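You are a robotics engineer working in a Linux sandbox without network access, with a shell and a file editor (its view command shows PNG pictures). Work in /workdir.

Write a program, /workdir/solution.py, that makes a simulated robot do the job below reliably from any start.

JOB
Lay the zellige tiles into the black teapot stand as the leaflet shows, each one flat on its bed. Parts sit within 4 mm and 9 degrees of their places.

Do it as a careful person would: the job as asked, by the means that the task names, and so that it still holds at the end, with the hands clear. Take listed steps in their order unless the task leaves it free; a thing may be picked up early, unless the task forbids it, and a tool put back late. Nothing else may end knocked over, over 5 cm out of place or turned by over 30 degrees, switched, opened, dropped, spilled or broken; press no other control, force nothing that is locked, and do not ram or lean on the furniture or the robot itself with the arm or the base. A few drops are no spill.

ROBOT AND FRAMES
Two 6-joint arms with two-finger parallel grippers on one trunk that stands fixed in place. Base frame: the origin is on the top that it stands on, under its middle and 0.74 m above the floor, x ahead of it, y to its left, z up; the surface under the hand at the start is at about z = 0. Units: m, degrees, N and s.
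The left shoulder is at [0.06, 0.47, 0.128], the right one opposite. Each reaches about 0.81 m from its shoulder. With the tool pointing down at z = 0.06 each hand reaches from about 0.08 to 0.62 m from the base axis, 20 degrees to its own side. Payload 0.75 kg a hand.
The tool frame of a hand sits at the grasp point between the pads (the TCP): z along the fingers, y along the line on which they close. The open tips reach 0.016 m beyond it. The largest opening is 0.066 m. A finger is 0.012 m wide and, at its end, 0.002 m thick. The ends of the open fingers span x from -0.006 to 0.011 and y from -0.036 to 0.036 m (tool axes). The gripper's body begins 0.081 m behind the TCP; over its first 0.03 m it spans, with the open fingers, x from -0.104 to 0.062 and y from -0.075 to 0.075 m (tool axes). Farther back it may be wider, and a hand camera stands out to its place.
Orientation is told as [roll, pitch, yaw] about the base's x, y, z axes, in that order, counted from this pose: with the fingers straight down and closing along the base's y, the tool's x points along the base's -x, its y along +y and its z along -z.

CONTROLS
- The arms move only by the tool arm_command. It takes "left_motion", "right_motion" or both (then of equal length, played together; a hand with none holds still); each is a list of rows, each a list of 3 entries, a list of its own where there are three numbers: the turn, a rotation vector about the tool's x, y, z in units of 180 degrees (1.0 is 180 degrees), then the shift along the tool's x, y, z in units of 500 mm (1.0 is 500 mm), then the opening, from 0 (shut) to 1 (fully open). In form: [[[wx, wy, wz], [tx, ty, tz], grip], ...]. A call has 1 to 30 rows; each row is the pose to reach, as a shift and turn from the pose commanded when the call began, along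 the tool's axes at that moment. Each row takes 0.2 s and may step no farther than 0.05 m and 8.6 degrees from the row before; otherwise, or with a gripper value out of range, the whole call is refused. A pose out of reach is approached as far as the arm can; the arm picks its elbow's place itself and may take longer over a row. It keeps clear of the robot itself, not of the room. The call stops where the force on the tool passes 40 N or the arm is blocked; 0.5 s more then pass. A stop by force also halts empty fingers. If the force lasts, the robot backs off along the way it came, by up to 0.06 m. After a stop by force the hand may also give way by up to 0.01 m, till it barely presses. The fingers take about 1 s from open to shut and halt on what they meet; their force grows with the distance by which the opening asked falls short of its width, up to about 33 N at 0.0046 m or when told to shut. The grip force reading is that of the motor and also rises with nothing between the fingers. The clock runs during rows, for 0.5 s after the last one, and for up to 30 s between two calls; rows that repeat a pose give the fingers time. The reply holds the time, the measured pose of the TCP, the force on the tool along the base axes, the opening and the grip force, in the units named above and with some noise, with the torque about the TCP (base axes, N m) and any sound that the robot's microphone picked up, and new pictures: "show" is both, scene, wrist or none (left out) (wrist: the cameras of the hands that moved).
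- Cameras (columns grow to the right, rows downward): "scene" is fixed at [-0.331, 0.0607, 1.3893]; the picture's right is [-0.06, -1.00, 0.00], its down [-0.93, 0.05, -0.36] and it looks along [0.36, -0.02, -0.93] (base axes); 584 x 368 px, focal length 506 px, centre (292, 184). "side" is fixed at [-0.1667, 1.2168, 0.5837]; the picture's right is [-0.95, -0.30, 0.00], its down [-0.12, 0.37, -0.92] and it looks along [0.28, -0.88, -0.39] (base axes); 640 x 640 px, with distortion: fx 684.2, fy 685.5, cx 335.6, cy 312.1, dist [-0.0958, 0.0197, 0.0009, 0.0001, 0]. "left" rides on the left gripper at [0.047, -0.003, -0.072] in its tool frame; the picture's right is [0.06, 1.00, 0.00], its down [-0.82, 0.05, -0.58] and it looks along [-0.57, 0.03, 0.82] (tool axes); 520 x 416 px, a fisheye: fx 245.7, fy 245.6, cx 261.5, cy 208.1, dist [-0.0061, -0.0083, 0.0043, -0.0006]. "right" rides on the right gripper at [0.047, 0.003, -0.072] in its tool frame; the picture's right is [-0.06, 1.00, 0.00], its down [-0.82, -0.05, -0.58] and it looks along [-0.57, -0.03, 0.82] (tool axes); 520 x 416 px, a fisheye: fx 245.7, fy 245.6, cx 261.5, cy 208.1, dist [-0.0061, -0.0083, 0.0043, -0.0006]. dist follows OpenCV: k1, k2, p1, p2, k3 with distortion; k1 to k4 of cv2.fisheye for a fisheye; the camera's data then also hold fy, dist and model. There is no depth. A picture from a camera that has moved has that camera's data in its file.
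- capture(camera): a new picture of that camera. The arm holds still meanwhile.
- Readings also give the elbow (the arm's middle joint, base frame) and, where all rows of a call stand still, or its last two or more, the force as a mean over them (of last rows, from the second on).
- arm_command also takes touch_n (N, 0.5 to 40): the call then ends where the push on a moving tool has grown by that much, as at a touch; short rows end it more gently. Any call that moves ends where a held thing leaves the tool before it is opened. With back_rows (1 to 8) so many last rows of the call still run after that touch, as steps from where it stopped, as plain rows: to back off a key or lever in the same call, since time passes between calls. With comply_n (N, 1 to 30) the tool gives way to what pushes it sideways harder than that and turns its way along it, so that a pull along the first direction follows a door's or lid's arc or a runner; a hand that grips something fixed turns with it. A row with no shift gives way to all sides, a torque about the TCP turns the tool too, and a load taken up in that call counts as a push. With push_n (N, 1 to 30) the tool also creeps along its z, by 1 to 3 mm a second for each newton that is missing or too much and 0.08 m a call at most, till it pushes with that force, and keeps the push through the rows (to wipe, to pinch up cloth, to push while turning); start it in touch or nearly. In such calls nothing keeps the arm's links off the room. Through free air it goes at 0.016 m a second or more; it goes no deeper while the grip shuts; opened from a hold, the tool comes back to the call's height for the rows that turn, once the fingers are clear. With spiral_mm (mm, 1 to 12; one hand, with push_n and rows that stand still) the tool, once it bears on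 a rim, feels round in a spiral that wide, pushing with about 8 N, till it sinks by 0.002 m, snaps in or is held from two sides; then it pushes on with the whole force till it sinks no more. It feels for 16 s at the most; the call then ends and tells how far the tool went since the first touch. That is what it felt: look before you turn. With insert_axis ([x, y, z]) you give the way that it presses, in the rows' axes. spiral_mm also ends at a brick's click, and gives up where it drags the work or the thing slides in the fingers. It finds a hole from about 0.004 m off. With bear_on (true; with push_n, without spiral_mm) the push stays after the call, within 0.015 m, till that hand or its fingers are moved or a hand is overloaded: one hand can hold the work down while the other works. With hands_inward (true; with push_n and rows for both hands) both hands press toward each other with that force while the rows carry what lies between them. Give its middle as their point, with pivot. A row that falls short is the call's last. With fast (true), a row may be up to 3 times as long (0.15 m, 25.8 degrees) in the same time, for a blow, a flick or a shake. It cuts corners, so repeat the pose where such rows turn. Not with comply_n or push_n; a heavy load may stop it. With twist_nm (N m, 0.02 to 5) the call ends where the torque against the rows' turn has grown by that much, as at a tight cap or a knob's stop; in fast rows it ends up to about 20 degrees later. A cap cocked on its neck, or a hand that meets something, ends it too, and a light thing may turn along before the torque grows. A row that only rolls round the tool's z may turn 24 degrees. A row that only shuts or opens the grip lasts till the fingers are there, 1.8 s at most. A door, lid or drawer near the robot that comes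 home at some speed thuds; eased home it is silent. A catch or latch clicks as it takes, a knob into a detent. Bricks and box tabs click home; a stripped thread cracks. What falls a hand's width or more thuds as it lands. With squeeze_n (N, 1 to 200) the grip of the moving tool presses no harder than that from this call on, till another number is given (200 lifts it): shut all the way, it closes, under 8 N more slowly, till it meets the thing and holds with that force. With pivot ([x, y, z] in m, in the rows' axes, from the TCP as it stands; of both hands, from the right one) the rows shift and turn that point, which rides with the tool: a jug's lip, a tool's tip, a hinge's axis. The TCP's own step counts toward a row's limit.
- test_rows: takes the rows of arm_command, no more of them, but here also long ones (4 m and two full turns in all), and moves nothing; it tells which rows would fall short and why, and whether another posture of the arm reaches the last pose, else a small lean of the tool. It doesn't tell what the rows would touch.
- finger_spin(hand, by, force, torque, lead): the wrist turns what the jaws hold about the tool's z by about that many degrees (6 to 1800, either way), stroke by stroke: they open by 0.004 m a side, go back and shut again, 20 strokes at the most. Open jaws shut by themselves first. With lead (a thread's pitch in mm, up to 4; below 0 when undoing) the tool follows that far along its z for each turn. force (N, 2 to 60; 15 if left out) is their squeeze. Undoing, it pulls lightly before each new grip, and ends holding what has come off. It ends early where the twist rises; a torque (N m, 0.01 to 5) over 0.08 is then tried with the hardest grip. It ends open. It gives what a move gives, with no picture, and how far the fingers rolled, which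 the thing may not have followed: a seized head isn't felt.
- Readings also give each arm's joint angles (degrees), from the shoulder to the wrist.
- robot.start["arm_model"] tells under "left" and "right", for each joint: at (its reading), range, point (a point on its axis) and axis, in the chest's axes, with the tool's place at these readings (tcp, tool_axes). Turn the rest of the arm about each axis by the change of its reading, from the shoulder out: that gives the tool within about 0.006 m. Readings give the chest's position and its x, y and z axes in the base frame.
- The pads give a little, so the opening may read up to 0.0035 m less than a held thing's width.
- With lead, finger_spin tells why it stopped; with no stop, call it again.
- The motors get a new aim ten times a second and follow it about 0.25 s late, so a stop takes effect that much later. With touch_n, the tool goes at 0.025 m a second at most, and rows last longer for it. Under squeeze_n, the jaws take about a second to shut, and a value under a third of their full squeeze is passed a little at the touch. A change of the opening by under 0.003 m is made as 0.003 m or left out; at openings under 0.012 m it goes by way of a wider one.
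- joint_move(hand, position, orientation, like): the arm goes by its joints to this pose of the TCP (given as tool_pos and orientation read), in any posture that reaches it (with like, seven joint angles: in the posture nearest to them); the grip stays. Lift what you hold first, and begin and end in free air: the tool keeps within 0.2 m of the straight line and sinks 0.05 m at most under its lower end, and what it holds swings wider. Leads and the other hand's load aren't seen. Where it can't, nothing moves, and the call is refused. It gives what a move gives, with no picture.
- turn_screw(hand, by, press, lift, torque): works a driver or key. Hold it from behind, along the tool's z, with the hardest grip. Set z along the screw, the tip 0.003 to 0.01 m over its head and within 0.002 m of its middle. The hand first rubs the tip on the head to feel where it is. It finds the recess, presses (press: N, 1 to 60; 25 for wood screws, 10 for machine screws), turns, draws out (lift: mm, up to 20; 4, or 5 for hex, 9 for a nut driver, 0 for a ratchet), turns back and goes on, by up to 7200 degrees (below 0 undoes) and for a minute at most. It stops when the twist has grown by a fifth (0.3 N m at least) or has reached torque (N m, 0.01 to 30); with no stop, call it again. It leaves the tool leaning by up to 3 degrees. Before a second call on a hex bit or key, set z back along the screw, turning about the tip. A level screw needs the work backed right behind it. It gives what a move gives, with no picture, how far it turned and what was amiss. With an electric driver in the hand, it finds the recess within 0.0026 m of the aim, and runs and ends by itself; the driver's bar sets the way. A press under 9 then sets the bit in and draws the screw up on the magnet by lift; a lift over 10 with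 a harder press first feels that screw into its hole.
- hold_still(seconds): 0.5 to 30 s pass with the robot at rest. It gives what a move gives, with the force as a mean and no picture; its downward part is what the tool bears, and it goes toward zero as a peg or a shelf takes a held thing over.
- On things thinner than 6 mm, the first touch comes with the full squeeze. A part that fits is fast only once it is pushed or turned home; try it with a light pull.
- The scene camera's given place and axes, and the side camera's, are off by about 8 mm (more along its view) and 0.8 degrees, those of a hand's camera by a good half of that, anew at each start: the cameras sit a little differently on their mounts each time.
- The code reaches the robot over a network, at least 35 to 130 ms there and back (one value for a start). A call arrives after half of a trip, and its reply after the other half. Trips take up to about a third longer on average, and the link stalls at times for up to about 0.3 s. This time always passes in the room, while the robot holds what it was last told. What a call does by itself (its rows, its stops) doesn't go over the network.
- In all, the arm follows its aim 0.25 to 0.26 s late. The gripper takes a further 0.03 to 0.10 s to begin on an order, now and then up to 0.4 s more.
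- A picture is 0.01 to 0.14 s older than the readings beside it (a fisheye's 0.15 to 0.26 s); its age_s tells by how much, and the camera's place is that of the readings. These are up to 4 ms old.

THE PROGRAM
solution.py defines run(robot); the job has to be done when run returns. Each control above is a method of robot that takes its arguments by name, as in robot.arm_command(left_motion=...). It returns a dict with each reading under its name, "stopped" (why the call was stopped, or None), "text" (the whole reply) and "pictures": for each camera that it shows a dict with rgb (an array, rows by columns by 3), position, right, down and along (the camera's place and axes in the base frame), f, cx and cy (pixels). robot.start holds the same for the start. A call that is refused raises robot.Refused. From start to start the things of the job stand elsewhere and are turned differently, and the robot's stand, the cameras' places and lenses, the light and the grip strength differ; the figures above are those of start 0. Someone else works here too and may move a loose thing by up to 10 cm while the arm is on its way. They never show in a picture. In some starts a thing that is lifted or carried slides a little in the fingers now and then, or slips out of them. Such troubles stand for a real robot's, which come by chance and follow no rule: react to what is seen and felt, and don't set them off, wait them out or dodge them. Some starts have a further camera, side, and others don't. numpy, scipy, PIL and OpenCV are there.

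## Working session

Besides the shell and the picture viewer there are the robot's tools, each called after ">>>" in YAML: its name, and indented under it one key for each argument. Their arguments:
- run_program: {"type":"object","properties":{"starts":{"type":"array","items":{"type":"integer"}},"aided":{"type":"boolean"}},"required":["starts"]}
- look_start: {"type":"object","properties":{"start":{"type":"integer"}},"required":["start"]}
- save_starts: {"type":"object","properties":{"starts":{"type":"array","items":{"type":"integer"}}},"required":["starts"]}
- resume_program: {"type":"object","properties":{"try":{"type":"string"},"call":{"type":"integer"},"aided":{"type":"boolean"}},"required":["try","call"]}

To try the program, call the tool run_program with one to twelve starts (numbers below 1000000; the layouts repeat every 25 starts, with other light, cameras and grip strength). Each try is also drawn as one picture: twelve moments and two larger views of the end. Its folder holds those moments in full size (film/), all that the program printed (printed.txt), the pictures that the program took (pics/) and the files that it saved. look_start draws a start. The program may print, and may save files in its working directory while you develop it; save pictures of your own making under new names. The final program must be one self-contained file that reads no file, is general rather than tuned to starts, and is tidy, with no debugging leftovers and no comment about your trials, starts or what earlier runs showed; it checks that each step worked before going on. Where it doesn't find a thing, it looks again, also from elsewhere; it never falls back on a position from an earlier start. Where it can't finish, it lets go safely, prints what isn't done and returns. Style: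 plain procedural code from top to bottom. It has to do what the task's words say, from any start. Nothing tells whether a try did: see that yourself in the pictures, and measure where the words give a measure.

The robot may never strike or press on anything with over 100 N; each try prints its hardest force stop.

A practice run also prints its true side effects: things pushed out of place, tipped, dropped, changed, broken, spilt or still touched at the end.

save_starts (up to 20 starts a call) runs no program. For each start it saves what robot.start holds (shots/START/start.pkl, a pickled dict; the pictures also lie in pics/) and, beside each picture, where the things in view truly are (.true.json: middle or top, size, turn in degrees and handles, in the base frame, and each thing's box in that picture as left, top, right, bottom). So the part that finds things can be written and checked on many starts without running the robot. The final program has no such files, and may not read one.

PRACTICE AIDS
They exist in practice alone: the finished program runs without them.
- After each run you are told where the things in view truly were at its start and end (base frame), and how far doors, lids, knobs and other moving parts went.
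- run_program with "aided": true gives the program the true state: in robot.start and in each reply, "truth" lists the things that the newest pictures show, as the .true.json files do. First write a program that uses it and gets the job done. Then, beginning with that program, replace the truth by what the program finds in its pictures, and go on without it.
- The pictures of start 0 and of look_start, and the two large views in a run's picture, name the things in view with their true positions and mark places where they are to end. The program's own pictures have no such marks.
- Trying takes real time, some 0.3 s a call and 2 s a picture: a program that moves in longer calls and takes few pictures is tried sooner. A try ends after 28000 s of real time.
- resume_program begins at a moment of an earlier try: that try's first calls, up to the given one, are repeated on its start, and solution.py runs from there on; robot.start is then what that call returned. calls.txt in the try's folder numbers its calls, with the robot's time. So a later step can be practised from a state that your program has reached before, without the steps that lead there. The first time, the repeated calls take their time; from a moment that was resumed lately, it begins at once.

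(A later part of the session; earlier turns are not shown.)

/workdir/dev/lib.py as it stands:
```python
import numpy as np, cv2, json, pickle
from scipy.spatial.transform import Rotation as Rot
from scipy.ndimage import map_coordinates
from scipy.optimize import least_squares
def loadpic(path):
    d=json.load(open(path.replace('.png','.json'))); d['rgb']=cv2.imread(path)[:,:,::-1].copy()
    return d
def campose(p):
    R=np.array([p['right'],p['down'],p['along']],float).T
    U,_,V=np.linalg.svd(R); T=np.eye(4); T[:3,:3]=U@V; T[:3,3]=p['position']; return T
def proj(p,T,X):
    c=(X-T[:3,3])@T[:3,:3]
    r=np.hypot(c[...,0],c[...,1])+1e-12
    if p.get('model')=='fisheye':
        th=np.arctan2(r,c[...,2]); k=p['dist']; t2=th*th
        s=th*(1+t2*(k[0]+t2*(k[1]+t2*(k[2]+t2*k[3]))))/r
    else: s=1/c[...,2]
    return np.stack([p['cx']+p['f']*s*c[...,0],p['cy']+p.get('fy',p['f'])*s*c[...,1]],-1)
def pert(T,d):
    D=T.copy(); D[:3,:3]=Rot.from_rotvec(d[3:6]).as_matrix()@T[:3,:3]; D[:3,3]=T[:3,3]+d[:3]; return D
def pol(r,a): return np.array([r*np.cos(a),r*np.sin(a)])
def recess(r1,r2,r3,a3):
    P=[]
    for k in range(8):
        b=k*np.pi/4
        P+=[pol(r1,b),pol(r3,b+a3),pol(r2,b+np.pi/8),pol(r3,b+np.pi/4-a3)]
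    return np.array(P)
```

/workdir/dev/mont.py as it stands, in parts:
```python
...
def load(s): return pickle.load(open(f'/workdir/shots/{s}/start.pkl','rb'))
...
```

View /workdir/dev/v.png

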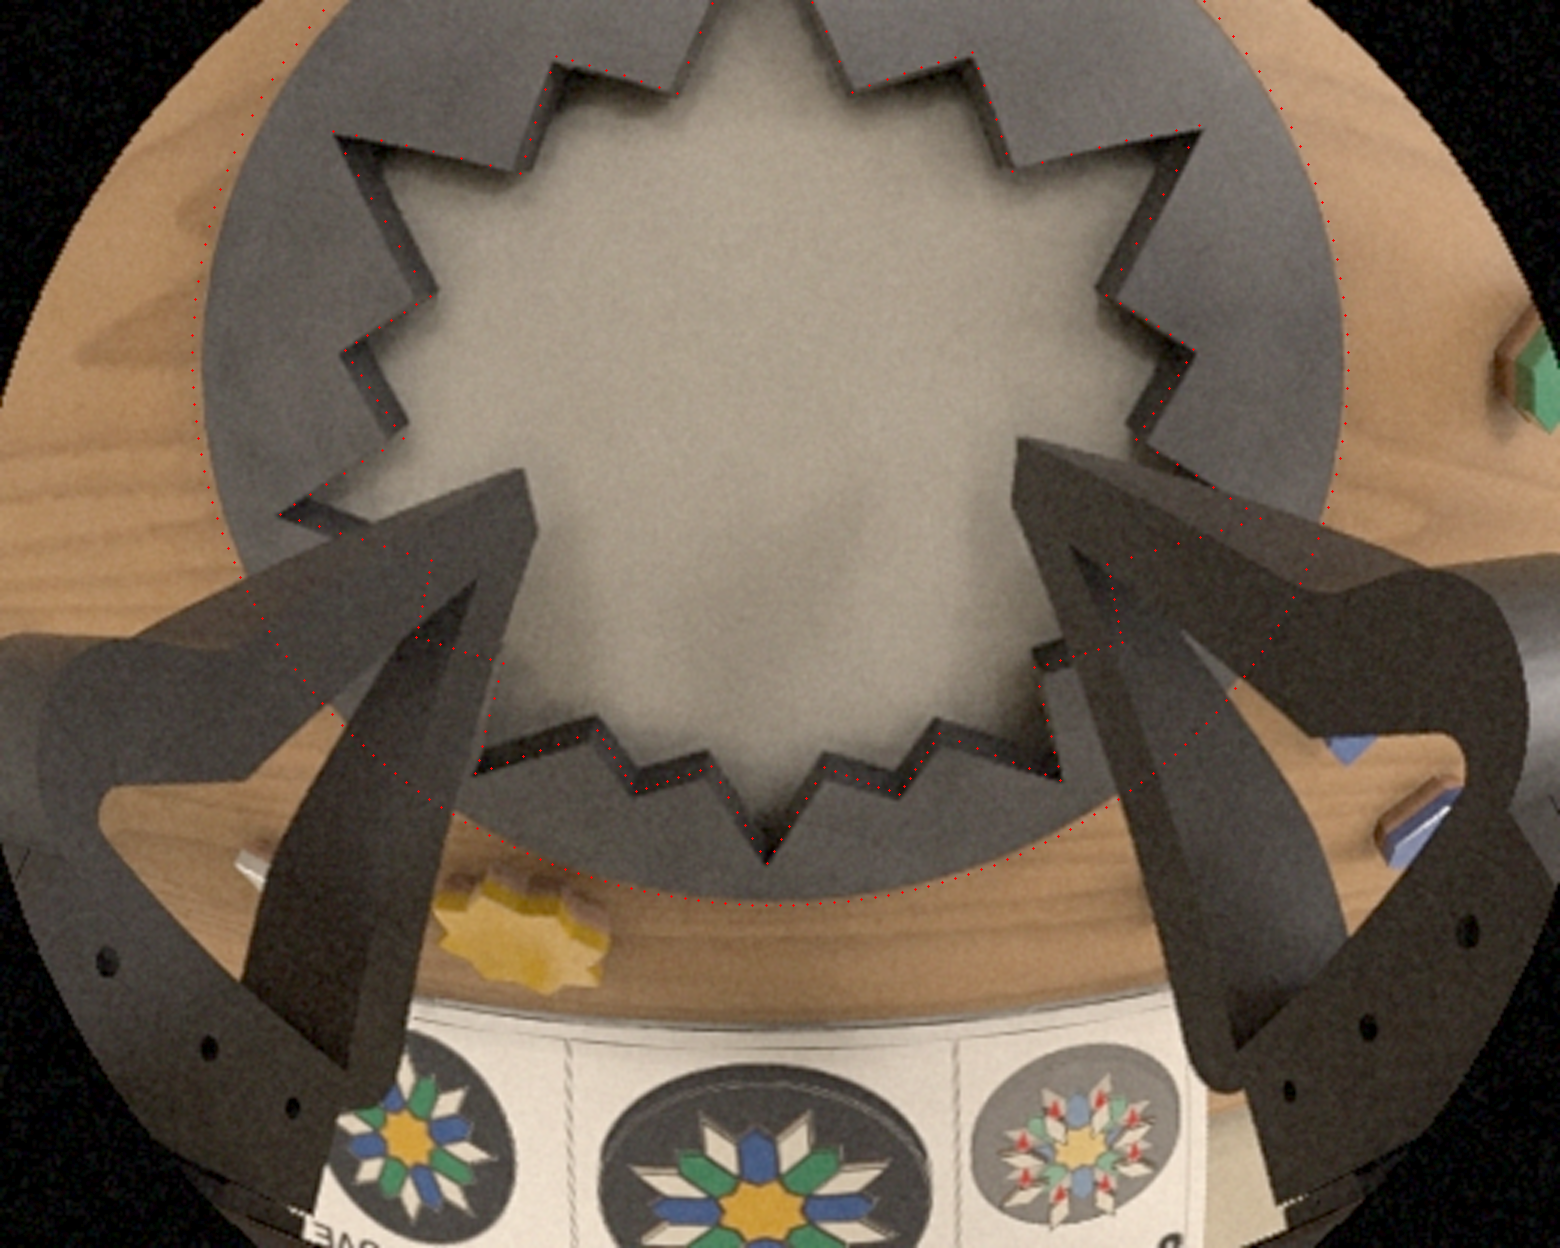

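```bash
cd /workdir/dev; cat >> lib.py <<'E'
def rays(p,T,uv):
    uv=np.asarray(uv,float)
    x=(uv[...,0]-p['cx'])/p['f']; y=(uv[...,1]-p['cy'])/p.get('fy',p['f'])
    if p.get('model')=='fisheye':
        rd=np.hypot(x,y)+1e-12; th=rd.copy(); k=p['dist']
        for _ in range(6):
            t2=th*th; th=rd/(1+t2*(k[0]+t2*(k[1]+t2*(k[2]+t2*k[3]))))
        d=np.stack([np.sin(th)*x/rd,np.sin(th)*y/rd,np.cos(th)],-1)
    else: d=np.stack([x,y,np.ones_like(x)],-1)
    return d@T[:3,:3].T
def onplane(p,T,uv,z):
    d=rays(p,T,uv); return T[:3,3]+d*((z-T[2,3])/d[...,2])[...,None]
def polysamp(P,step,margin=0.0015):
    """edge index, fraction"""
    I=[];F=[]
    for i in range(len(P)):
        L=np.linalg.norm(P[(i+1)%len(P)]-P[i]); n=max(2,int((L-2*margin)/step)+1)
        for f in np.linspace(margin/L,1-margin/L,n): I.append(i);F.append(f)
    return np.array(I),np.array(F)
def polypts(P,I,F):
    A=P[I];B=P[(I+1)%len(P)]; t=(B-A)/np.linalg.norm(B-A,axis=1)[:,None]
    return A+(B-A)*F[:,None],np.c_[t[:,1],-t[:,0]]
def search(img,uv,n,rng,sign=None):
    s=np.arange(-rng-1,rng+1.01,0.25); t=np.c_[-n[:,1],n[:,0]]
    prof=0
    for o in (-1,0,1):
        q=uv[:,None]+n[:,None]*s[None,:,None]+t[:,None]*o
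        prof=prof+map_coordinates(img,[q[...,1],q[...,0]],order=1,mode='nearest')/3
    g=prof[:,8:]-prof[:,:-8]; s=s[4:-4]
    g=np.abs(g) if sign is None else g*np.asarray(sign).reshape(-1,1)
    j=g[:,1:-1].argmax(1)+1; r=np.arange(len(j)); a,b,c=g[r,j-1],g[r,j],g[r,j+1]
    ok=(b>=a)&(b>=c)
    d=s[j]+0.25*0.5*(a-c)/np.minimum(a-2*b+c,-1e-9)
    return d,np.where(ok,b,0)
E
cat > fit2.py <<'E'
from lib import *
names=['014','016','018','020','003']
ps=[loadpic(f'/workdir/runs/003_start0/pics/{n}_right.png') for n in names]
# finger mask
mask=np.zeros((416,520),np.uint8)
cv2.fillPoly(mask,[np.array([(0,205),(45,205),(176,150),(186,178),(140,360),(110,416),(0,416)]),np.array([(520,180),(465,185),(337,140),(331,170),(395,360),(420,416),(520,416)])],1)
yy,xx=np.mgrid[:416,:520]; mask[np.hypot(xx-261.5,yy-208.1)>262]=1; mask[:3]=1;mask[:,:3]=1;mask[:,-3:]=1
G=[np.sqrt(cv2.GaussianBlur(p['rgb'].astype(np.float32).mean(2),(0,0),0.6)) for p in ps]
shape=np.array([0.0895,0.0725,0.0605,0.1919,0.019,0.104])
I,F=polysamp(recess(*shape[:4]),0.001)
A=np.linspace(0,2*np.pi,300,endpoint=False)
def model(sh):
    X,N=polypts(recess(*sh[:4]),I,F); C=pol(sh[5],A).T
    X=np.vstack([np.c_[X,0*I+0.026],np.c_[X,0*I+sh[4]],np.c_[C,0*A+0.026]]); N=np.vstack([N,N,C/sh[5]])
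    return X+[0.285,0,0],np.c_[N,0*N[:,0]]
kind=np.r_[0*I,0*I+1,0*A+2]
Ts=[campose(p) for p in ps]
d0=np.array([0.0038,0.0007,0.008,0.046,0.0067,0.058])
x=np.r_[shape,np.zeros(3),np.tile(d0,len(ps))]
import sys
freeK=float(sys.argv[1])
def K(p,x):
    q=dict(p); q['f']=p['f']*(1+x[6]); q['fy']=p['fy']*(1+x[6]); q['cx']=p['cx']+x[7]; q['cy']=p['cy']+x[8]; return q
for it,rng in enumerate((14,10,8,6,4,3,2,1.5,1.5)):
    X,N=model(x[:6]); obs=[]
    for i,p in enumerate(ps):
        T=pert(Ts[i],x[9+6*i:15+6*i]); q=K(p,x)
        uv=proj(q,T,X); t=proj(q,T,X+1e-4*np.c_[-N[:,1],N[:,0],N[:,2]])-uv; t/=np.linalg.norm(t,axis=1)[:,None]
        n=np.c_[t[:,1],-t[:,0]]; n*=np.sign(((proj(q,T,X+1e-4*N)-uv)*n).sum(1))[:,None]
        facing=((T[:3,3]-X)*N).sum(1)/np.linalg.norm(T[:3,3]-X,axis=1)  # <0: recess wall visible
        ui=np.clip(uv.round().astype(int),0,[519,415]); ok=mask[ui[:,1],ui[:,0]]==0
        sign=np.where(kind==2,1,-1)
        ok&=np.where(kind==0,(facing>0.02)|((facing<-0.3)&(rng<=3)),np.where(kind==1,facing<-0.1,facing<0))
        sign=np.where((kind==0)&(facing<0),1,sign)
        d,g=search(G[i],uv,n,rng,sign); ok&=g>0.4
        obs.append((ok,uv+n*d[:,None],n))
    def res(x):
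        X,_=model(x[:6]); r=[]
        for i,(ok,u,n) in enumerate(obs):
            r.append(((proj(K(ps[i],x),pert(Ts[i],x[9+6*i:15+6*i]),X[ok])-u[ok])*n[ok]).sum(1))
        w=1e4 if it<3 else 0
        return np.r_[np.concatenate(r),(x[5]-0.104)*1e6,x[6:9]*[1e3,10,10]*(1e3 if it<5 else freeK),(x[:5]-shape[:5])*w]
    s=least_squares(res,x,loss='cauchy',f_scale=max(0.3,rng/5),x_scale=np.r_[[1e-3]*3,1e-2,1e-3,1e-3,1e-2,1,1,np.tile([1e-3]*3+[1e-2]*3,len(ps))]); x=s.x
    print(rng,np.round(x[:9],5),np.median(np.abs(s.fun)))
for i,p in enumerate(ps):
    d=x[9+6*i:15+6*i]; print(names[i],np.round(d[:3]*1000,1),np.round(np.degrees(d[3:]),2))
X,N=model(x[:6]); ims=[]
for i,p in enumerate(ps[:4]):
    im=cv2.resize(p['rgb'][:,:,::-1],None,fx=2,fy=2,interpolation=cv2.INTER_CUBIC); im=(255*(im/255.)**.7).astype(np.uint8)
    for u in proj(K(p,x),pert(Ts[i],x[9+6*i:15+6*i]),X[obs[i][0]]): cv2.circle(im,tuple(int(round(v)) for v in (u+.5)*2-.5),0,(0,0,255),-1)
    ims.append(im[:700])
cv2.imwrite('v.png',np.vstack([np.hstack(ims[:2]),np.hstack(ims[2:])]))
k=0
for i,(ok,u,n) in enumerate(obs):
    r=s.fun[k:k+ok.sum()];k+=ok.sum(); print([ (np.round(np.median(r[kind[ok]==j]),2),np.round(np.std(r[kind[ok]==j]),2)) for j in range(3)])
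E
python3 fit2.py 0.001; python3 fit2.py 1000
```

```text
14 [0.08379 0.07033 0.06103 0.19196 0.01895 0.104   0.      0.      0.     ] 0.6497516138517849
10 [ 0.08558  0.07075  0.06083  0.19193  0.01901  0.104   -0.       0.
  0.     ] 0.5081934380835954
8 [ 0.08644  0.07097  0.06095  0.19194  0.01894  0.104   -0.       0.
  0.     ] 0.40715009718588363
6 [ 0.08723  0.07153  0.06119  0.19503  0.01845  0.104   -0.       0.
  0.     ] 0.28596995037253914
4 [ 0.08749  0.07143  0.06102  0.19547  0.0189   0.104   -0.       0.
  0.     ] 0.20291759859215253
3 [ 0.08871  0.07219  0.06148  0.19551  0.01732  0.104   -0.02143  1.85187
 -2.75227] 0.17185038867550856
2 [ 0.08889  0.07218  0.06144  0.19561  0.01734  0.104   -0.02461  1.86602
 -3.33832] 0.16242126048767686
1.5 [ 0.08895  0.0722   0.06145  0.19568  0.01735  0.104   -0.02429  1.70782
 -3.26341] 0.15676323804176334
1.5 [ 0.08895  0.0722   0.06145  0.19568  0.01735  0.104   -0.02436  1.72621
 -3.274  ] 0.15727628389117004
014 [2.2 0.6 2.2] [2.6  0.1  4.12]
016 [3.2 0.8 5. ] [2.4  0.33 3.59]
018 [3.5 2.2 4. ] [2.54 0.86 3.58]
020 [ 2.9 -0.2  0.7] [ 3.82 -0.09  2.61]
003 [ 3.3 -0.3 -1.2] [ 2.44 -0.03  3.63]
[(np.float64(0.01), np.float64(0.2)), (np.float64(0.04), np.float64(0.28)), (np.float64(-0.05), np.float64(0.32))]
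[(np.float64(-0.12), np.float64(0.18)), (np.float64(-0.01), np.float64(0.28)), (np.float64(0.23), np.float64(0.33))]
[(np.float64(-0.02), np.float64(0.22)), (np.float64(0.05), np.float64(0.32)), (np.float64(-0.02), np.float64(0.25))]
[(np.float64(0.06), np.float64(0.2)), (np.float64(-0.03), np.float64(0.37)), (np.float64(0.01), np.float64(0.28))]
[(np.float64(0.08), np.float64(0.2)), (np.float64(-0.16), np.float64(0.42)), (np.float64(-0.02), np.float64(0.38))]
14 [0.08379 0.07033 0.06103 0.19196 0.01895 0.104   0.      0.      0.     ] 0.6497516138517849
10 [ 0.08558  0.07075  0.06083  0.19193  0.01901  0.104   -0.       0.
  0.     ] 0.5081934380835954
8 [ 0.08644  0.07097  0.06095  0.19194  0.01894  0.104   -0.       0.
  0.     ] 0.40715009718588363
6 [ 0.08723  0.07153  0.06119  0.19503  0.01845  0.104   -0.       0.
  0.     ] 0.28596995037253914
4 [ 0.08749  0.07143  0.06102  0.19547  0.0189   0.104   -0.       0.
  0.     ] 0.20291759859215253
3 [ 0.08887  0.07247  0.06178  0.1955   0.01722  0.104   -0.       0.
  0.     ] 0.18164498736266863
2 [ 0.0891   0.07253  0.06181  0.19563  0.01721  0.104   -0.       0.
 -0.     ] 0.16402043523358448
1.5 [ 0.08921  0.07257  0.06182  0.19571  0.0172   0.104   -0.       0.
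 -0.     ] 0.1546823760149444
1.5 [ 0.08923  0.07258  0.06184  0.1957   0.0172   0.104   -0.       0.
 -0.     ] 0.15165808683372395
014 [1.6 0.4 7.3] [2.24 0.02 3.96]
016 [2.3 0.9 9.1] [1.96 0.11 3.4 ]
018 [1.5 2.2 7.6] [2.13 0.15 3.39]
020 [ 3.2 -0.2  5.2] [ 3.38 -0.5   2.58]
003 [ 3.4 -0.5  9.6] [1.83 0.07 3.66]
[(np.float64(0.08), np.float64(0.2)), (np.float64(0.08), np.float64(0.28)), (np.float64(-0.2), np.float64(0.35))]
[(np.float64(-0.14), np.float64(0.19)), (np.float64(-0.0), np.float64(0.29)), (np.float64(0.22), np.float64(0.28))]
[(np.float64(-0.02), np.float64(0.2)), (np.float64(-0.0), np.float64(0.3)), (np.float64(0.05), np.float64(0.38))]
[(np.float64(0.06), np.float64(0.2)), (np.float64(-0.02), np.float64(0.37)), (np.float64(-0.02), np.float64(0.3))]
[(np.float64(0.02), np.float64(0.18)), (np.float64(-0.08), np.float64(0.34)), (np.float64(-0.07), np.float64(0.58))]
```

View /workdir/dev/v.png

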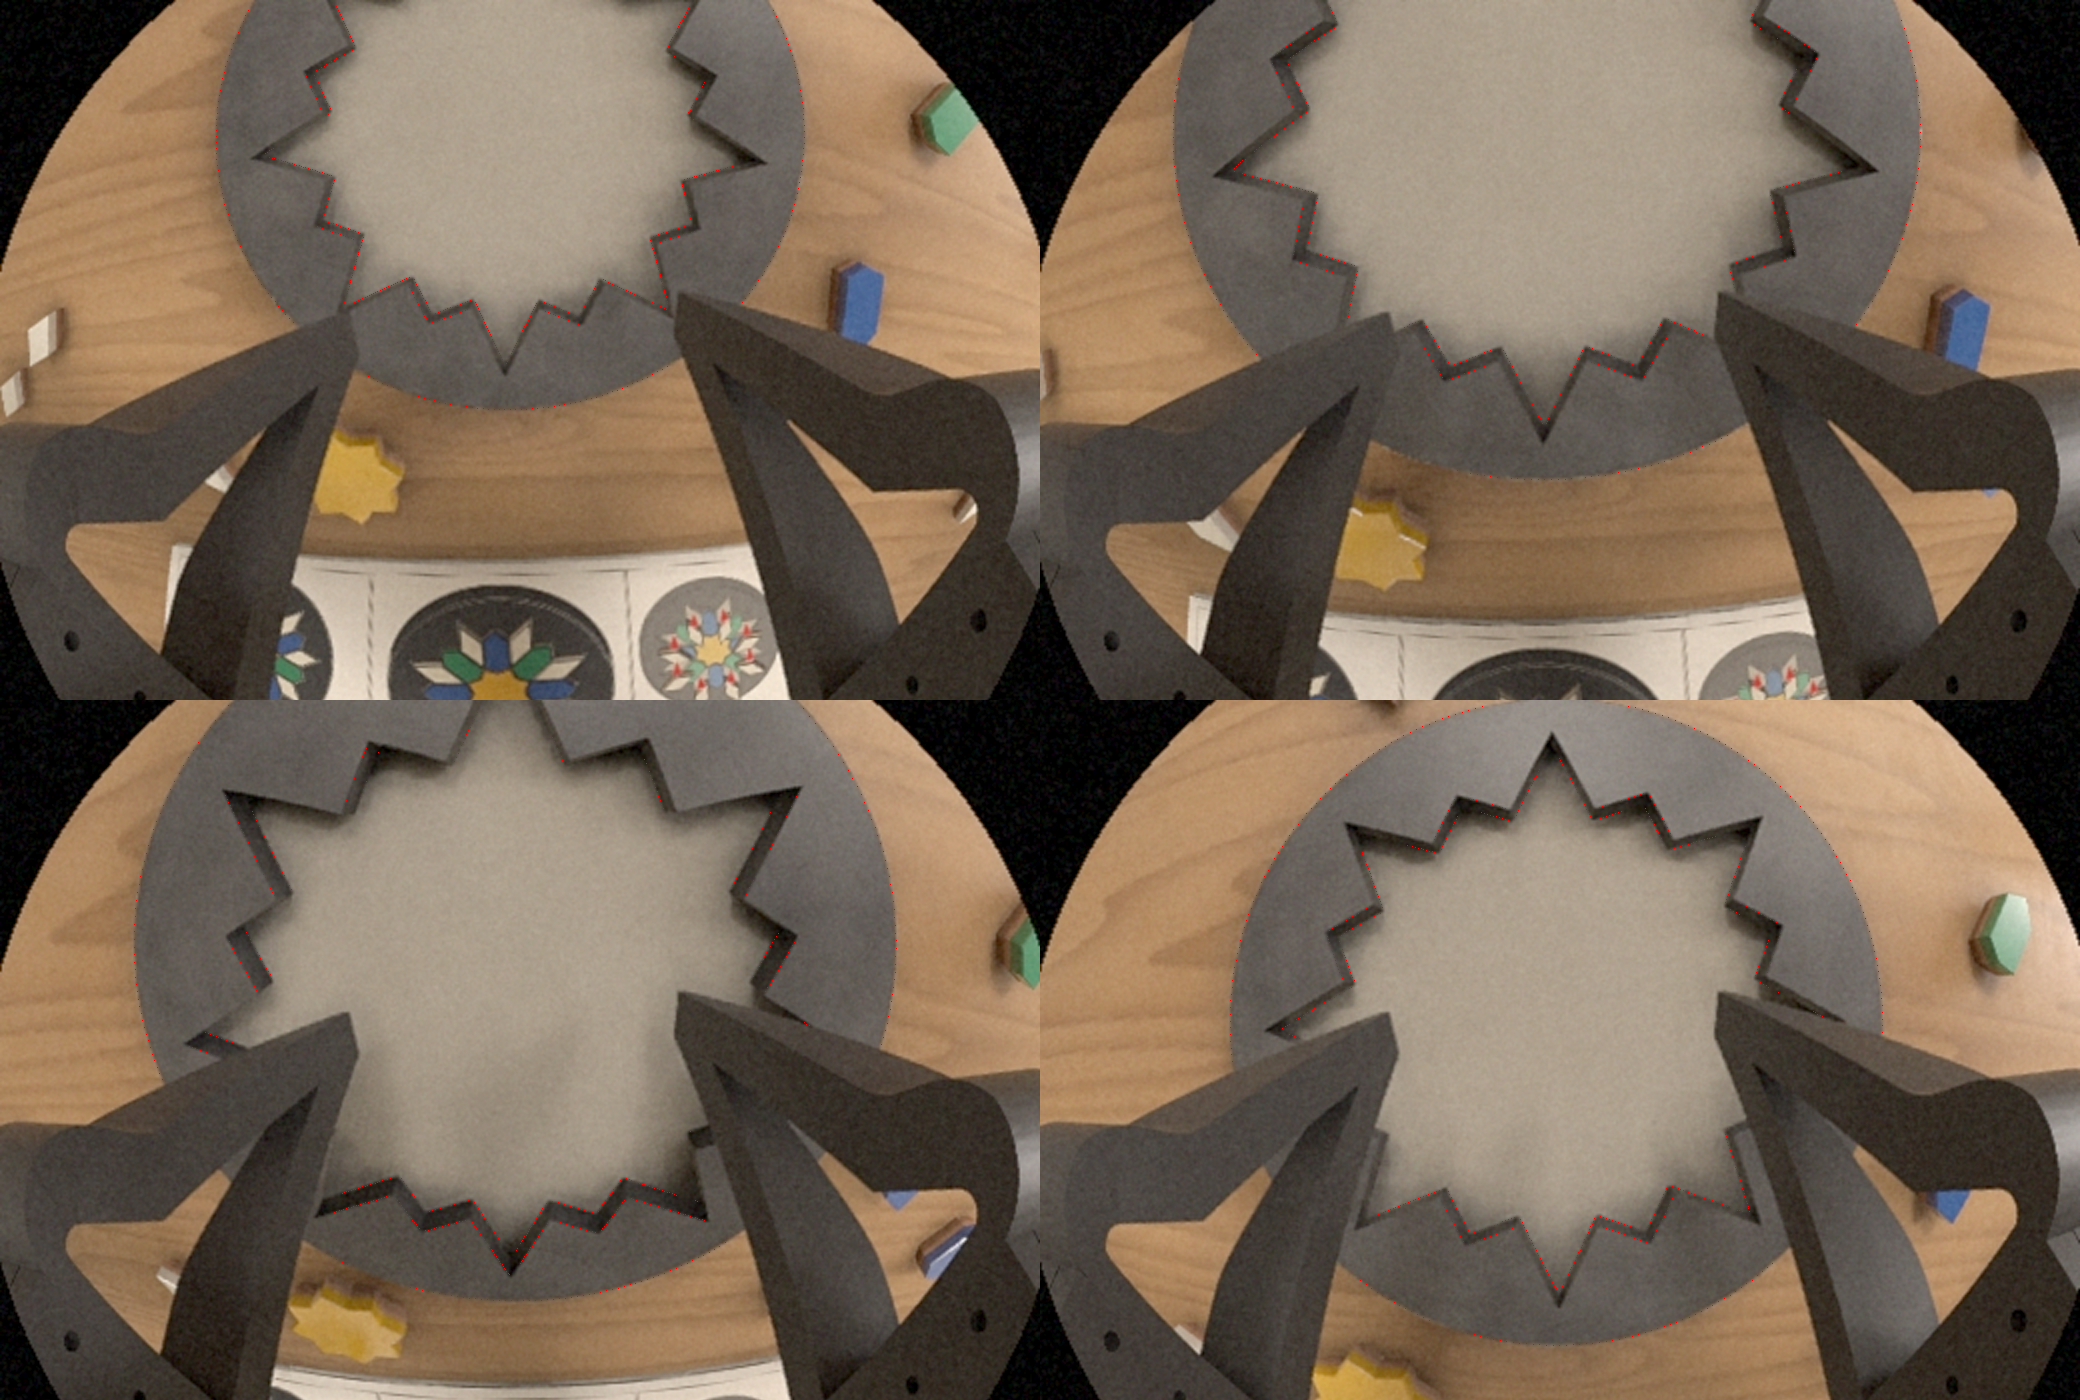

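```bash
cd /workdir/dev; cat > kin.py <<'E'
import numpy as np
from scipy.spatial.transform import Rotation as Rot
DOWN=np.diag([-1.,1,-1])
SH={'left':np.array([0.06,0.47,0.128]),'right':np.array([0.06,-0.47,0.128])}
L1,L2,L3=0.306,0.300,0.1997
def pose(p,rpy=(0,0,0)):
    T=np.eye(4); T[:3,:3]=Rot.from_euler('xyz',rpy,degrees=True).as_matrix()@DOWN; T[:3,3]=p; return T
def rpy_of(T): return Rot.from_matrix(T[:3,:3]@DOWN).as_euler('xyz',degrees=True)
def Rx(a): c,s=np.cos(a),np.sin(a); return np.array([[1,0,0],[0,c,-s],[0,s,c]])
def Ry(a): c,s=np.cos(a),np.sin(a); return np.array([[c,0,s],[0,1,0],[-s,0,c]])
def Rz(a): c,s=np.cos(a),np.sin(a); return np.array([[c,-s,0],[s,c,0],[0,0,1]])
TOOL=np.array([[0,0,1.],[0,1,0],[-1,0,0]])
def fk(h,q):
    """q: azimuth, upper arm's lean from upright, elbow bend, forearm roll, wrist bend, tool roll"""
    A=Rz(q[0])@Ry(q[1]); B=A@Ry(q[2]-np.pi/2); C=B@Rx(q[3])@Ry(q[4])@Rx(q[5])
    T=np.eye(4); T[:3,:3]=C@TOOL; T[:3,3]=SH[h]+L1*A[:,2]+L2*B[:,0]+L3*C[:,0]; return T
def ik(h,T):
    w=T[:3,3]-L3*T[:3,2]-SH[h]; az=np.arctan2(w[1],w[0]); r=np.hypot(w[0],w[1]); d=np.linalg.norm(w)
    el=np.arccos(np.clip((d*d-L1*L1-L2*L2)/(2*L1*L2),-1,1))
    sh=np.arctan2(r,w[2])-np.arctan2(L2*np.sin(el),L1+L2*np.cos(el))
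    M=(Rz(az)@Ry(sh+el-np.pi/2)).T@T[:3,:3]@TOOL.T
    return np.array([az,sh,el,np.arctan2(M[1,0],-M[2,0]),np.arccos(np.clip(M[0,0],-1,1)),np.arctan2(M[0,1],M[0,2])])
E
python3 -c "
from kin import *
import pickle
for s in (0,1,8,15):
  d=pickle.load(open(f'/workdir/shots/{s}/start.pkl','rb'))
  for h in ('left','right'):
    T=pose(d[h+'_tool_pos'],d[h+'_orientation']); q=ik(h,T); print(h,np.round(np.degrees(q),2),d[h+'_joint angles'],np.abs(fk(h,q)-T).max(), d[h+'_tool_pos'])
    m=d['arm_model'][h]; P=np.array(m['point']); print(P[1],np.linalg.norm(P[3]-P[1]),np.linalg.norm(P[5]-P[3]),np.linalg.norm(m['tcp']-P[5]))
T=pose([0.2987, -0.0032, 0.0698],[-1.6, 25.4, -0.9]);print(np.degrees(ik('right',T)),[55.4, 51.7, 0.0, 41.6, 20.5, 102.0, 57.6])
for s in range(20):
  d=pickle.load(open(f'/workdir/shots/{s}/start.pkl','rb'))
  print(s,d['left_tool_pos'],d['left_orientation'],d['right_tool_pos'],d['right_orientation'],d['arm_model']['left']['point'][1],d['chest position'])
"

```

```text
left [-49.16  11.88  65.8   -0.   103.38 -49.06] [49.2, 0.7, 0.0, 76.9, 0.0, 103.5, 49.0] 1.8192912454306764e-16 [0.2904, 0.2034, 0.2918]
[0.06 0.47 0.  ] 0.30592296415927983 0.2999818827862776 0.19973527480142308
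right [ 5.332e+01  3.395e+01  5.017e+01 -4.000e-02  9.710e+01  5.291e+01] [53.3, 22.7, 0.0, 61.4, 0.0, 97.2, 52.9] 2.220446049250313e-16 [0.3379, -0.0971, 0.2129]
[ 0.06 -0.47  0.  ] 0.30592064330476293 0.3000169828526379 0.19974631410867136
left [-5.0000e+01  1.8490e+01  6.1100e+01  5.0000e-02  1.0156e+02 -4.9880e+01] [50.0, 7.3, 0.0, 72.2, 0.0, 101.6, 49.8] 1.5265566588595902e-16 [0.3096, 0.1728, 0.2728]
[0.06 0.47 0.  ] 0.3058700704547602 0.29999068318866173 0.19973945529113665
right [5.216e+01 2.901e+01 5.344e+01 7.000e-02 9.876e+01 5.167e+01] [52.2, 17.8, 0.0, 64.6, 0.1, 98.8, 51.7] 3.3306690738754696e-16 [0.3307, -0.1211, 0.2354]
[ 0.06 -0.47  0.  ] 0.30587785143746515 0.2999789825971146 0.1997438860140655
left [  0.25   8.49  70.85   0.   101.67   0.15] [-0.3, -2.7, 0.0, 82.0, 0.0, 101.8, -0.3] 1.8735013540549517e-16 [0.3965, 0.4715, 0.2865]
[0.06 0.47 0.  ] 0.3058879696882504 0.3000196326909291 0.19973429850679128
right [ 7.6000e-01  2.0000e+00  7.6610e+01 -9.0000e-02  1.0249e+02  8.4000e-01] [0.8, -9.2, 0.0, 87.8, -0.1, 102.6, 0.9] 2.220446049250313e-16 [0.3609, -0.4663, 0.2934]
[ 0.06 -0.47  0.  ] 0.3058907321250515 0.29996726488068665 0.19974045659304976
left [ -4.3    9.14  70.56   0.11 101.51  -4.28] [4.3, -2.1, 0.0, 81.8, -0.1, 101.5, 4.2] 1.1102230246251565e-16 [0.3986, 0.4449, 0.2841]
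[0.06 0.47 0.  ] 0.3058434239933891 0.30008298852150883 0.19974506251719967
right [ 6.000e-02  7.580e+00  8.812e+01  1.000e-01  8.550e+01 -5.000e-02] [0.1, -3.7, 0.0, 99.3, 0.1, 85.6, -0.1] 3.3306690738754696e-16 [0.3947, -0.4693, 0.2019]
[ 0.06 -0.47  0.  ] 0.3058533799061243 0.3000538285041535 0.19974438665454405
[ 55.44453624  62.90902835  30.38310594  20.43253308 102.03900916
  57.57288171] [55.4, 51.7, 0.0, 41.6, 20.5, 102.0, 57.6]
0 [0.2904, 0.2034, 0.2918] [0.8, 0.7, -0.1] [0.3379, -0.0971, 0.2129] [-1.0, 0.7, 0.4] [0.06, 0.47, 0.0] [-0.0, 0.0001, 0.1281]
1 [0.3096, 0.1728, 0.2728] [0.9, 0.7, -0.1] [0.3307, -0.1211, 0.2354] [-0.9, 0.8, 0.5] [0.06, 0.47, 0.0] [-0.0002, -0.0, 0.1279]
2 [0.3596, 0.212, 0.214] [0.8, 0.9, -0.2] [0.3457, -0.0609, 0.2121] [-1.1, 0.8, 0.6] [0.06, 0.47, 0.0] [0.0001, 0.0001, 0.1279]
3 [0.3729, 0.1875, 0.2147] [0.9, 0.9, -0.2] [0.3378, -0.0963, 0.214] [-0.9, 0.7, 0.4] [0.06, 0.47, 0.0] [-0.0001, 0.0001, 0.128]
4 [0.2954, 0.1944, 0.2687] [0.7, 0.9, -0.2] [0.3476, -0.0473, 0.2123] [-1.0, 0.8, 0.6] [0.06, 0.47, 0.0] [0.0001, 0.0, 0.1281]
5 [0.3936, 0.2504, 0.2141] [0.6, 1.1, -0.2] [0.3332, -0.1129, 0.2137] [-0.9, 0.8, 0.4] [0.06, 0.47, 0.0] [0.0, -0.0001, 0.128]
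6 [0.3466, 0.0682, 0.2428] [1.1, 0.8, -0.3] [0.3801, -0.2944, 0.2443] [-0.6, 1.0, 0.1] [0.06, 0.47, 0.0] [0.0001, 0.0001, 0.128]
7 [0.3688, 0.2498, 0.2144] [0.7, 0.9, -0.2] [0.3478, -0.0449, 0.2118] [-1.1, 0.8, 0.6] [0.06, 0.47, 0.0] [0.0001, 0.0, 0.1279]
8 [0.3965, 0.4715, 0.2865] [0.0, 1.0, 0.1] [0.3609, -0.4663, 0.2934] [-0.1, 1.1, -0.1] [0.06, 0.47, 0.0] [-0.0, -0.0001, 0.128]
9 [0.3376, 0.2972, 0.2411] [0.6, 0.9, -0.2] [0.2839, -0.0407, 0.2601] [-1.1, 0.7, 0.5] [0.06, 0.47, 0.0] [-0.0001, 0.0001, 0.1281]
10 [0.3789, 0.3149, 0.2686] [0.5, 1.0, -0.1] [0.3484, -0.0444, 0.2127] [-1.2, 0.8, 0.6] [0.06, 0.47, 0.0] [0.0, -0.0001, 0.1279]
11 [0.3504, 0.0346, 0.2118] [1.1, 0.8, -0.5] [0.286, -0.209, 0.2882] [-0.9, 0.6, 0.2] [0.06, 0.47, 0.0] [0.0002, 0.0, 0.1279]
12 [0.3267, 0.2622, 0.2925] [0.7, 0.9, -0.1] [0.3446, -0.0648, 0.212] [-1.1, 0.9, 0.5] [0.06, 0.47, 0.0] [0.0001, 0.0001, 0.1281]
13 [0.3622, 0.2083, 0.2153] [0.7, 0.9, -0.2] [0.325, -0.1354, 0.2148] [-0.9, 0.8, 0.5] [0.06, 0.47, 0.0] [-0.0, -0.0, 0.128]
14 [0.3332, 0.1157, 0.2143] [1.0, 0.8, -0.3] [0.3106, -0.1677, 0.2528] [-0.9, 0.8, 0.3] [0.06, 0.47, 0.0] [0.0001, 0.0001, 0.1281]
15 [0.3986, 0.4449, 0.2841] [0.2, 1.2, 0.0] [0.3947, -0.4693, 0.2019] [0.1, 1.2, 0.1] [0.06, 0.47, 0.0] [0.0001, -0.0001, 0.128]
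16 [0.2823, 0.0587, 0.268] [1.1, 0.6, -0.4] [0.3974, -0.2433, 0.2138] [-0.7, 1.1, 0.3] [0.06, 0.47, 0.0] [-0.0, -0.0002, 0.1279]
17 [0.3305, 0.1231, 0.2131] [1.0, 0.8, -0.4] [0.3761, -0.1787, 0.2138] [-0.8, 0.8, 0.4] [0.06, 0.47, 0.0] [0.0, 0.0001, 0.1281]
18 [0.295, 0.1965, 0.266] [0.8, 0.7, -0.1] [0.3359, -0.1038, 0.2148] [-0.8, 0.7, 0.6] [0.06, 0.47, 0.0] [-0.0001, -0.0001, 0.128]
19 [0.3065, 0.1763, 0.2479] [0.9, 0.8, -0.3] [0.3232, -0.1377, 0.2137] [-1.0, 0.7, 0.5] [0.06, 0.47, 0.0] [-0.0001, 0.0, 0.1281]
```

```bash
cd /workdir; cat > dev/exp_base.py <<'E'
import pickle, time
LOG=[]
CMD={}
GRIP={'left':1.0,'right':1.0}
def meas(r,h): return pose(r[h+'_tool_pos'],r[h+'_orientation'])
def jm(robot,h,T):
    r=robot.joint_move(hand=h,position=[float(v) for v in T[:3,3]],orientation=[float(v) for v in rpy_of(T)]); CMD[h]=T; LOG.append(('jm',h,T,r)); return r
def row(h,T,g):
    D=np.linalg.inv(CMD[h])@T
    return [(Rot.from_matrix(D[:3,:3]).as_rotvec()/np.pi).tolist(),(D[:3,3]/0.5).tolist(),float(g)]
def play(robot,h,Ts,g=None,tag='',**kw):
    g=GRIP[h] if g is None else g; GRIP[h]=g
    for i in range(0,len(Ts),30):
        r=robot.arm_command(**{h+'_motion':[row(h,T,g) for T in Ts[i:i+30]]},**kw); CMD[h]=Ts[i:i+30][-1]
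    LOG.append((tag,h,CMD[h],r))
    if r['stopped']: print('STOPPED',r['stopped'])
    return r
def line(A,B,step=0.03,ang=7):
    w=Rot.from_matrix(A[:3,:3].T@B[:3,:3]).as_rotvec()
    n=max(1,int(np.ceil(max(np.linalg.norm(B[:3,3]-A[:3,3])/step,np.degrees(np.linalg.norm(w))/ang))))
    out=[]
    for k in range(1,n+1):
        T=np.eye(4); T[:3,:3]=A[:3,:3]@Rot.from_rotvec(w*k/n).as_matrix(); T[:3,3]=A[:3,3]+(B[:3,3]-A[:3,3])*k/n; out.append(T)
    return out
def still(robot,h,s,tag='still'):
    r=robot.hold_still(seconds=s); LOG.append((tag,h,CMD[h],r)); return r
def cap(robot,h,tag='cap'):
    r=robot.capture(camera=h); LOG.append((tag,h,CMD.get(h),r)); return r
def save():
    for l in LOG: l[3].pop('truth',None) if l[0]!='cap' else None
    pickle.dump(LOG,open('log.pkl','wb'))
E
cat > dev/e1.py <<'E'
def run(robot):
    for h,P in (('right',[0.30,-0.03,0.12]),('left',[0.30,0.30,0.12])):
        jm(robot,h,pose(P))
        still(robot,h,1);still(robot,h,2)
        q0=ik(h,CMD[h])
        for k in list(range(1,10))+list(range(8,-10,-1))+list(range(-8,1)):
            play(robot,h,[fk(h,q0+np.radians(0.3*k))],tag='stair')
            if k%3==0: still(robot,h,1.0)
        if h=='right': jm(robot,h,pose([0.3,-0.3,0.2]))
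    save()
E
cat dev/kin.py dev/exp_base.py dev/e1.py > solution.py
```

```text
(no output)
```

>>> run_program:
  starts: [0]

```text
start 0: the program ran to its end; ended at 108 s after 103 calls; force stops 0; side effects: none; picture: runs/004_start0/film.png
truly, at the start (base frame, m): teapot stand middle [0.285, 0.0, 0.013], turned -90.0 degrees; star tile middle [0.438, -0.078, 0.008], turned -84.0 degrees; petal tile middle [0.34, 0.157, 0.008], turned 12.0 degrees; diamond tile middle [0.329, 0.442, 0.008], turned -155.0 degrees; diamond tile middle [0.04, 0.104, 0.008], turned 96.0 degrees; petal tile middle [0.236, 0.194, 0.008], turned 142.0 degrees; diamond tile middle [0.433, -0.165, 0.008], turned 39.0 degrees; diamond tile middle [0.351, -0.266, 0.008], turned 125.0 degrees; diamond tile middle [0.476, 0.373, 0.008], turned -34.0 degrees; petal tile middle [0.294, -0.392, 0.008], turned 74.0 degrees; diamond tile middle [0.429, 0.135, 0.008], turned -133.0 degrees; petal tile middle [0.404, 0.241, 0.008], turned 132.0 degrees; diamond tile middle [0.138, -0.065, 0.008], turned 19.0 degrees; diamond tile middle [0.387, -0.335, 0.008], turned 129.0 degrees; petal tile middle [0.162, -0.373, 0.008], turned -113.0 degrees; petal tile middle [0.152, -0.313, 0.008], turned -15.0 degrees
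truly, at the end (base frame, m): teapot stand middle [0.285, 0.0, 0.013], turned -90.0 degrees; star tile middle [0.438, -0.078, 0.008], turned -84.0 degrees; petal tile middle [0.34, 0.157, 0.008], turned 12.0 degrees; diamond tile middle [0.329, 0.442, 0.008], turned -155.0 degrees; diamond tile middle [0.04, 0.104, 0.008], turned 96.0 degrees; petal tile middle [0.236, 0.194, 0.008], turned 142.0 degrees; diamond tile middle [0.433, -0.165, 0.008], turned 39.0 degrees; diamond tile middle [0.351, -0.266, 0.008], turned 125.0 degrees; diamond tile middle [0.476, 0.373, 0.008], turned -34.0 degrees; petal tile middle [0.294, -0.392, 0.008], turned 74.0 degrees; diamond tile middle [0.429, 0.135, 0.008], turned -133.0 degrees; petal tile middle [0.404, 0.241, 0.008], turned 132.0 degrees; diamond tile middle [0.138, -0.065, 0.008], turned 19.0 degrees; diamond tile middle [0.387, -0.335, 0.008], turned 129.0 degrees; petal tile middle [0.162, -0.373, 0.008], turned -113.0 degrees; petal tile middle [0.152, -0.313, 0.008], turned -15.0 degrees
```

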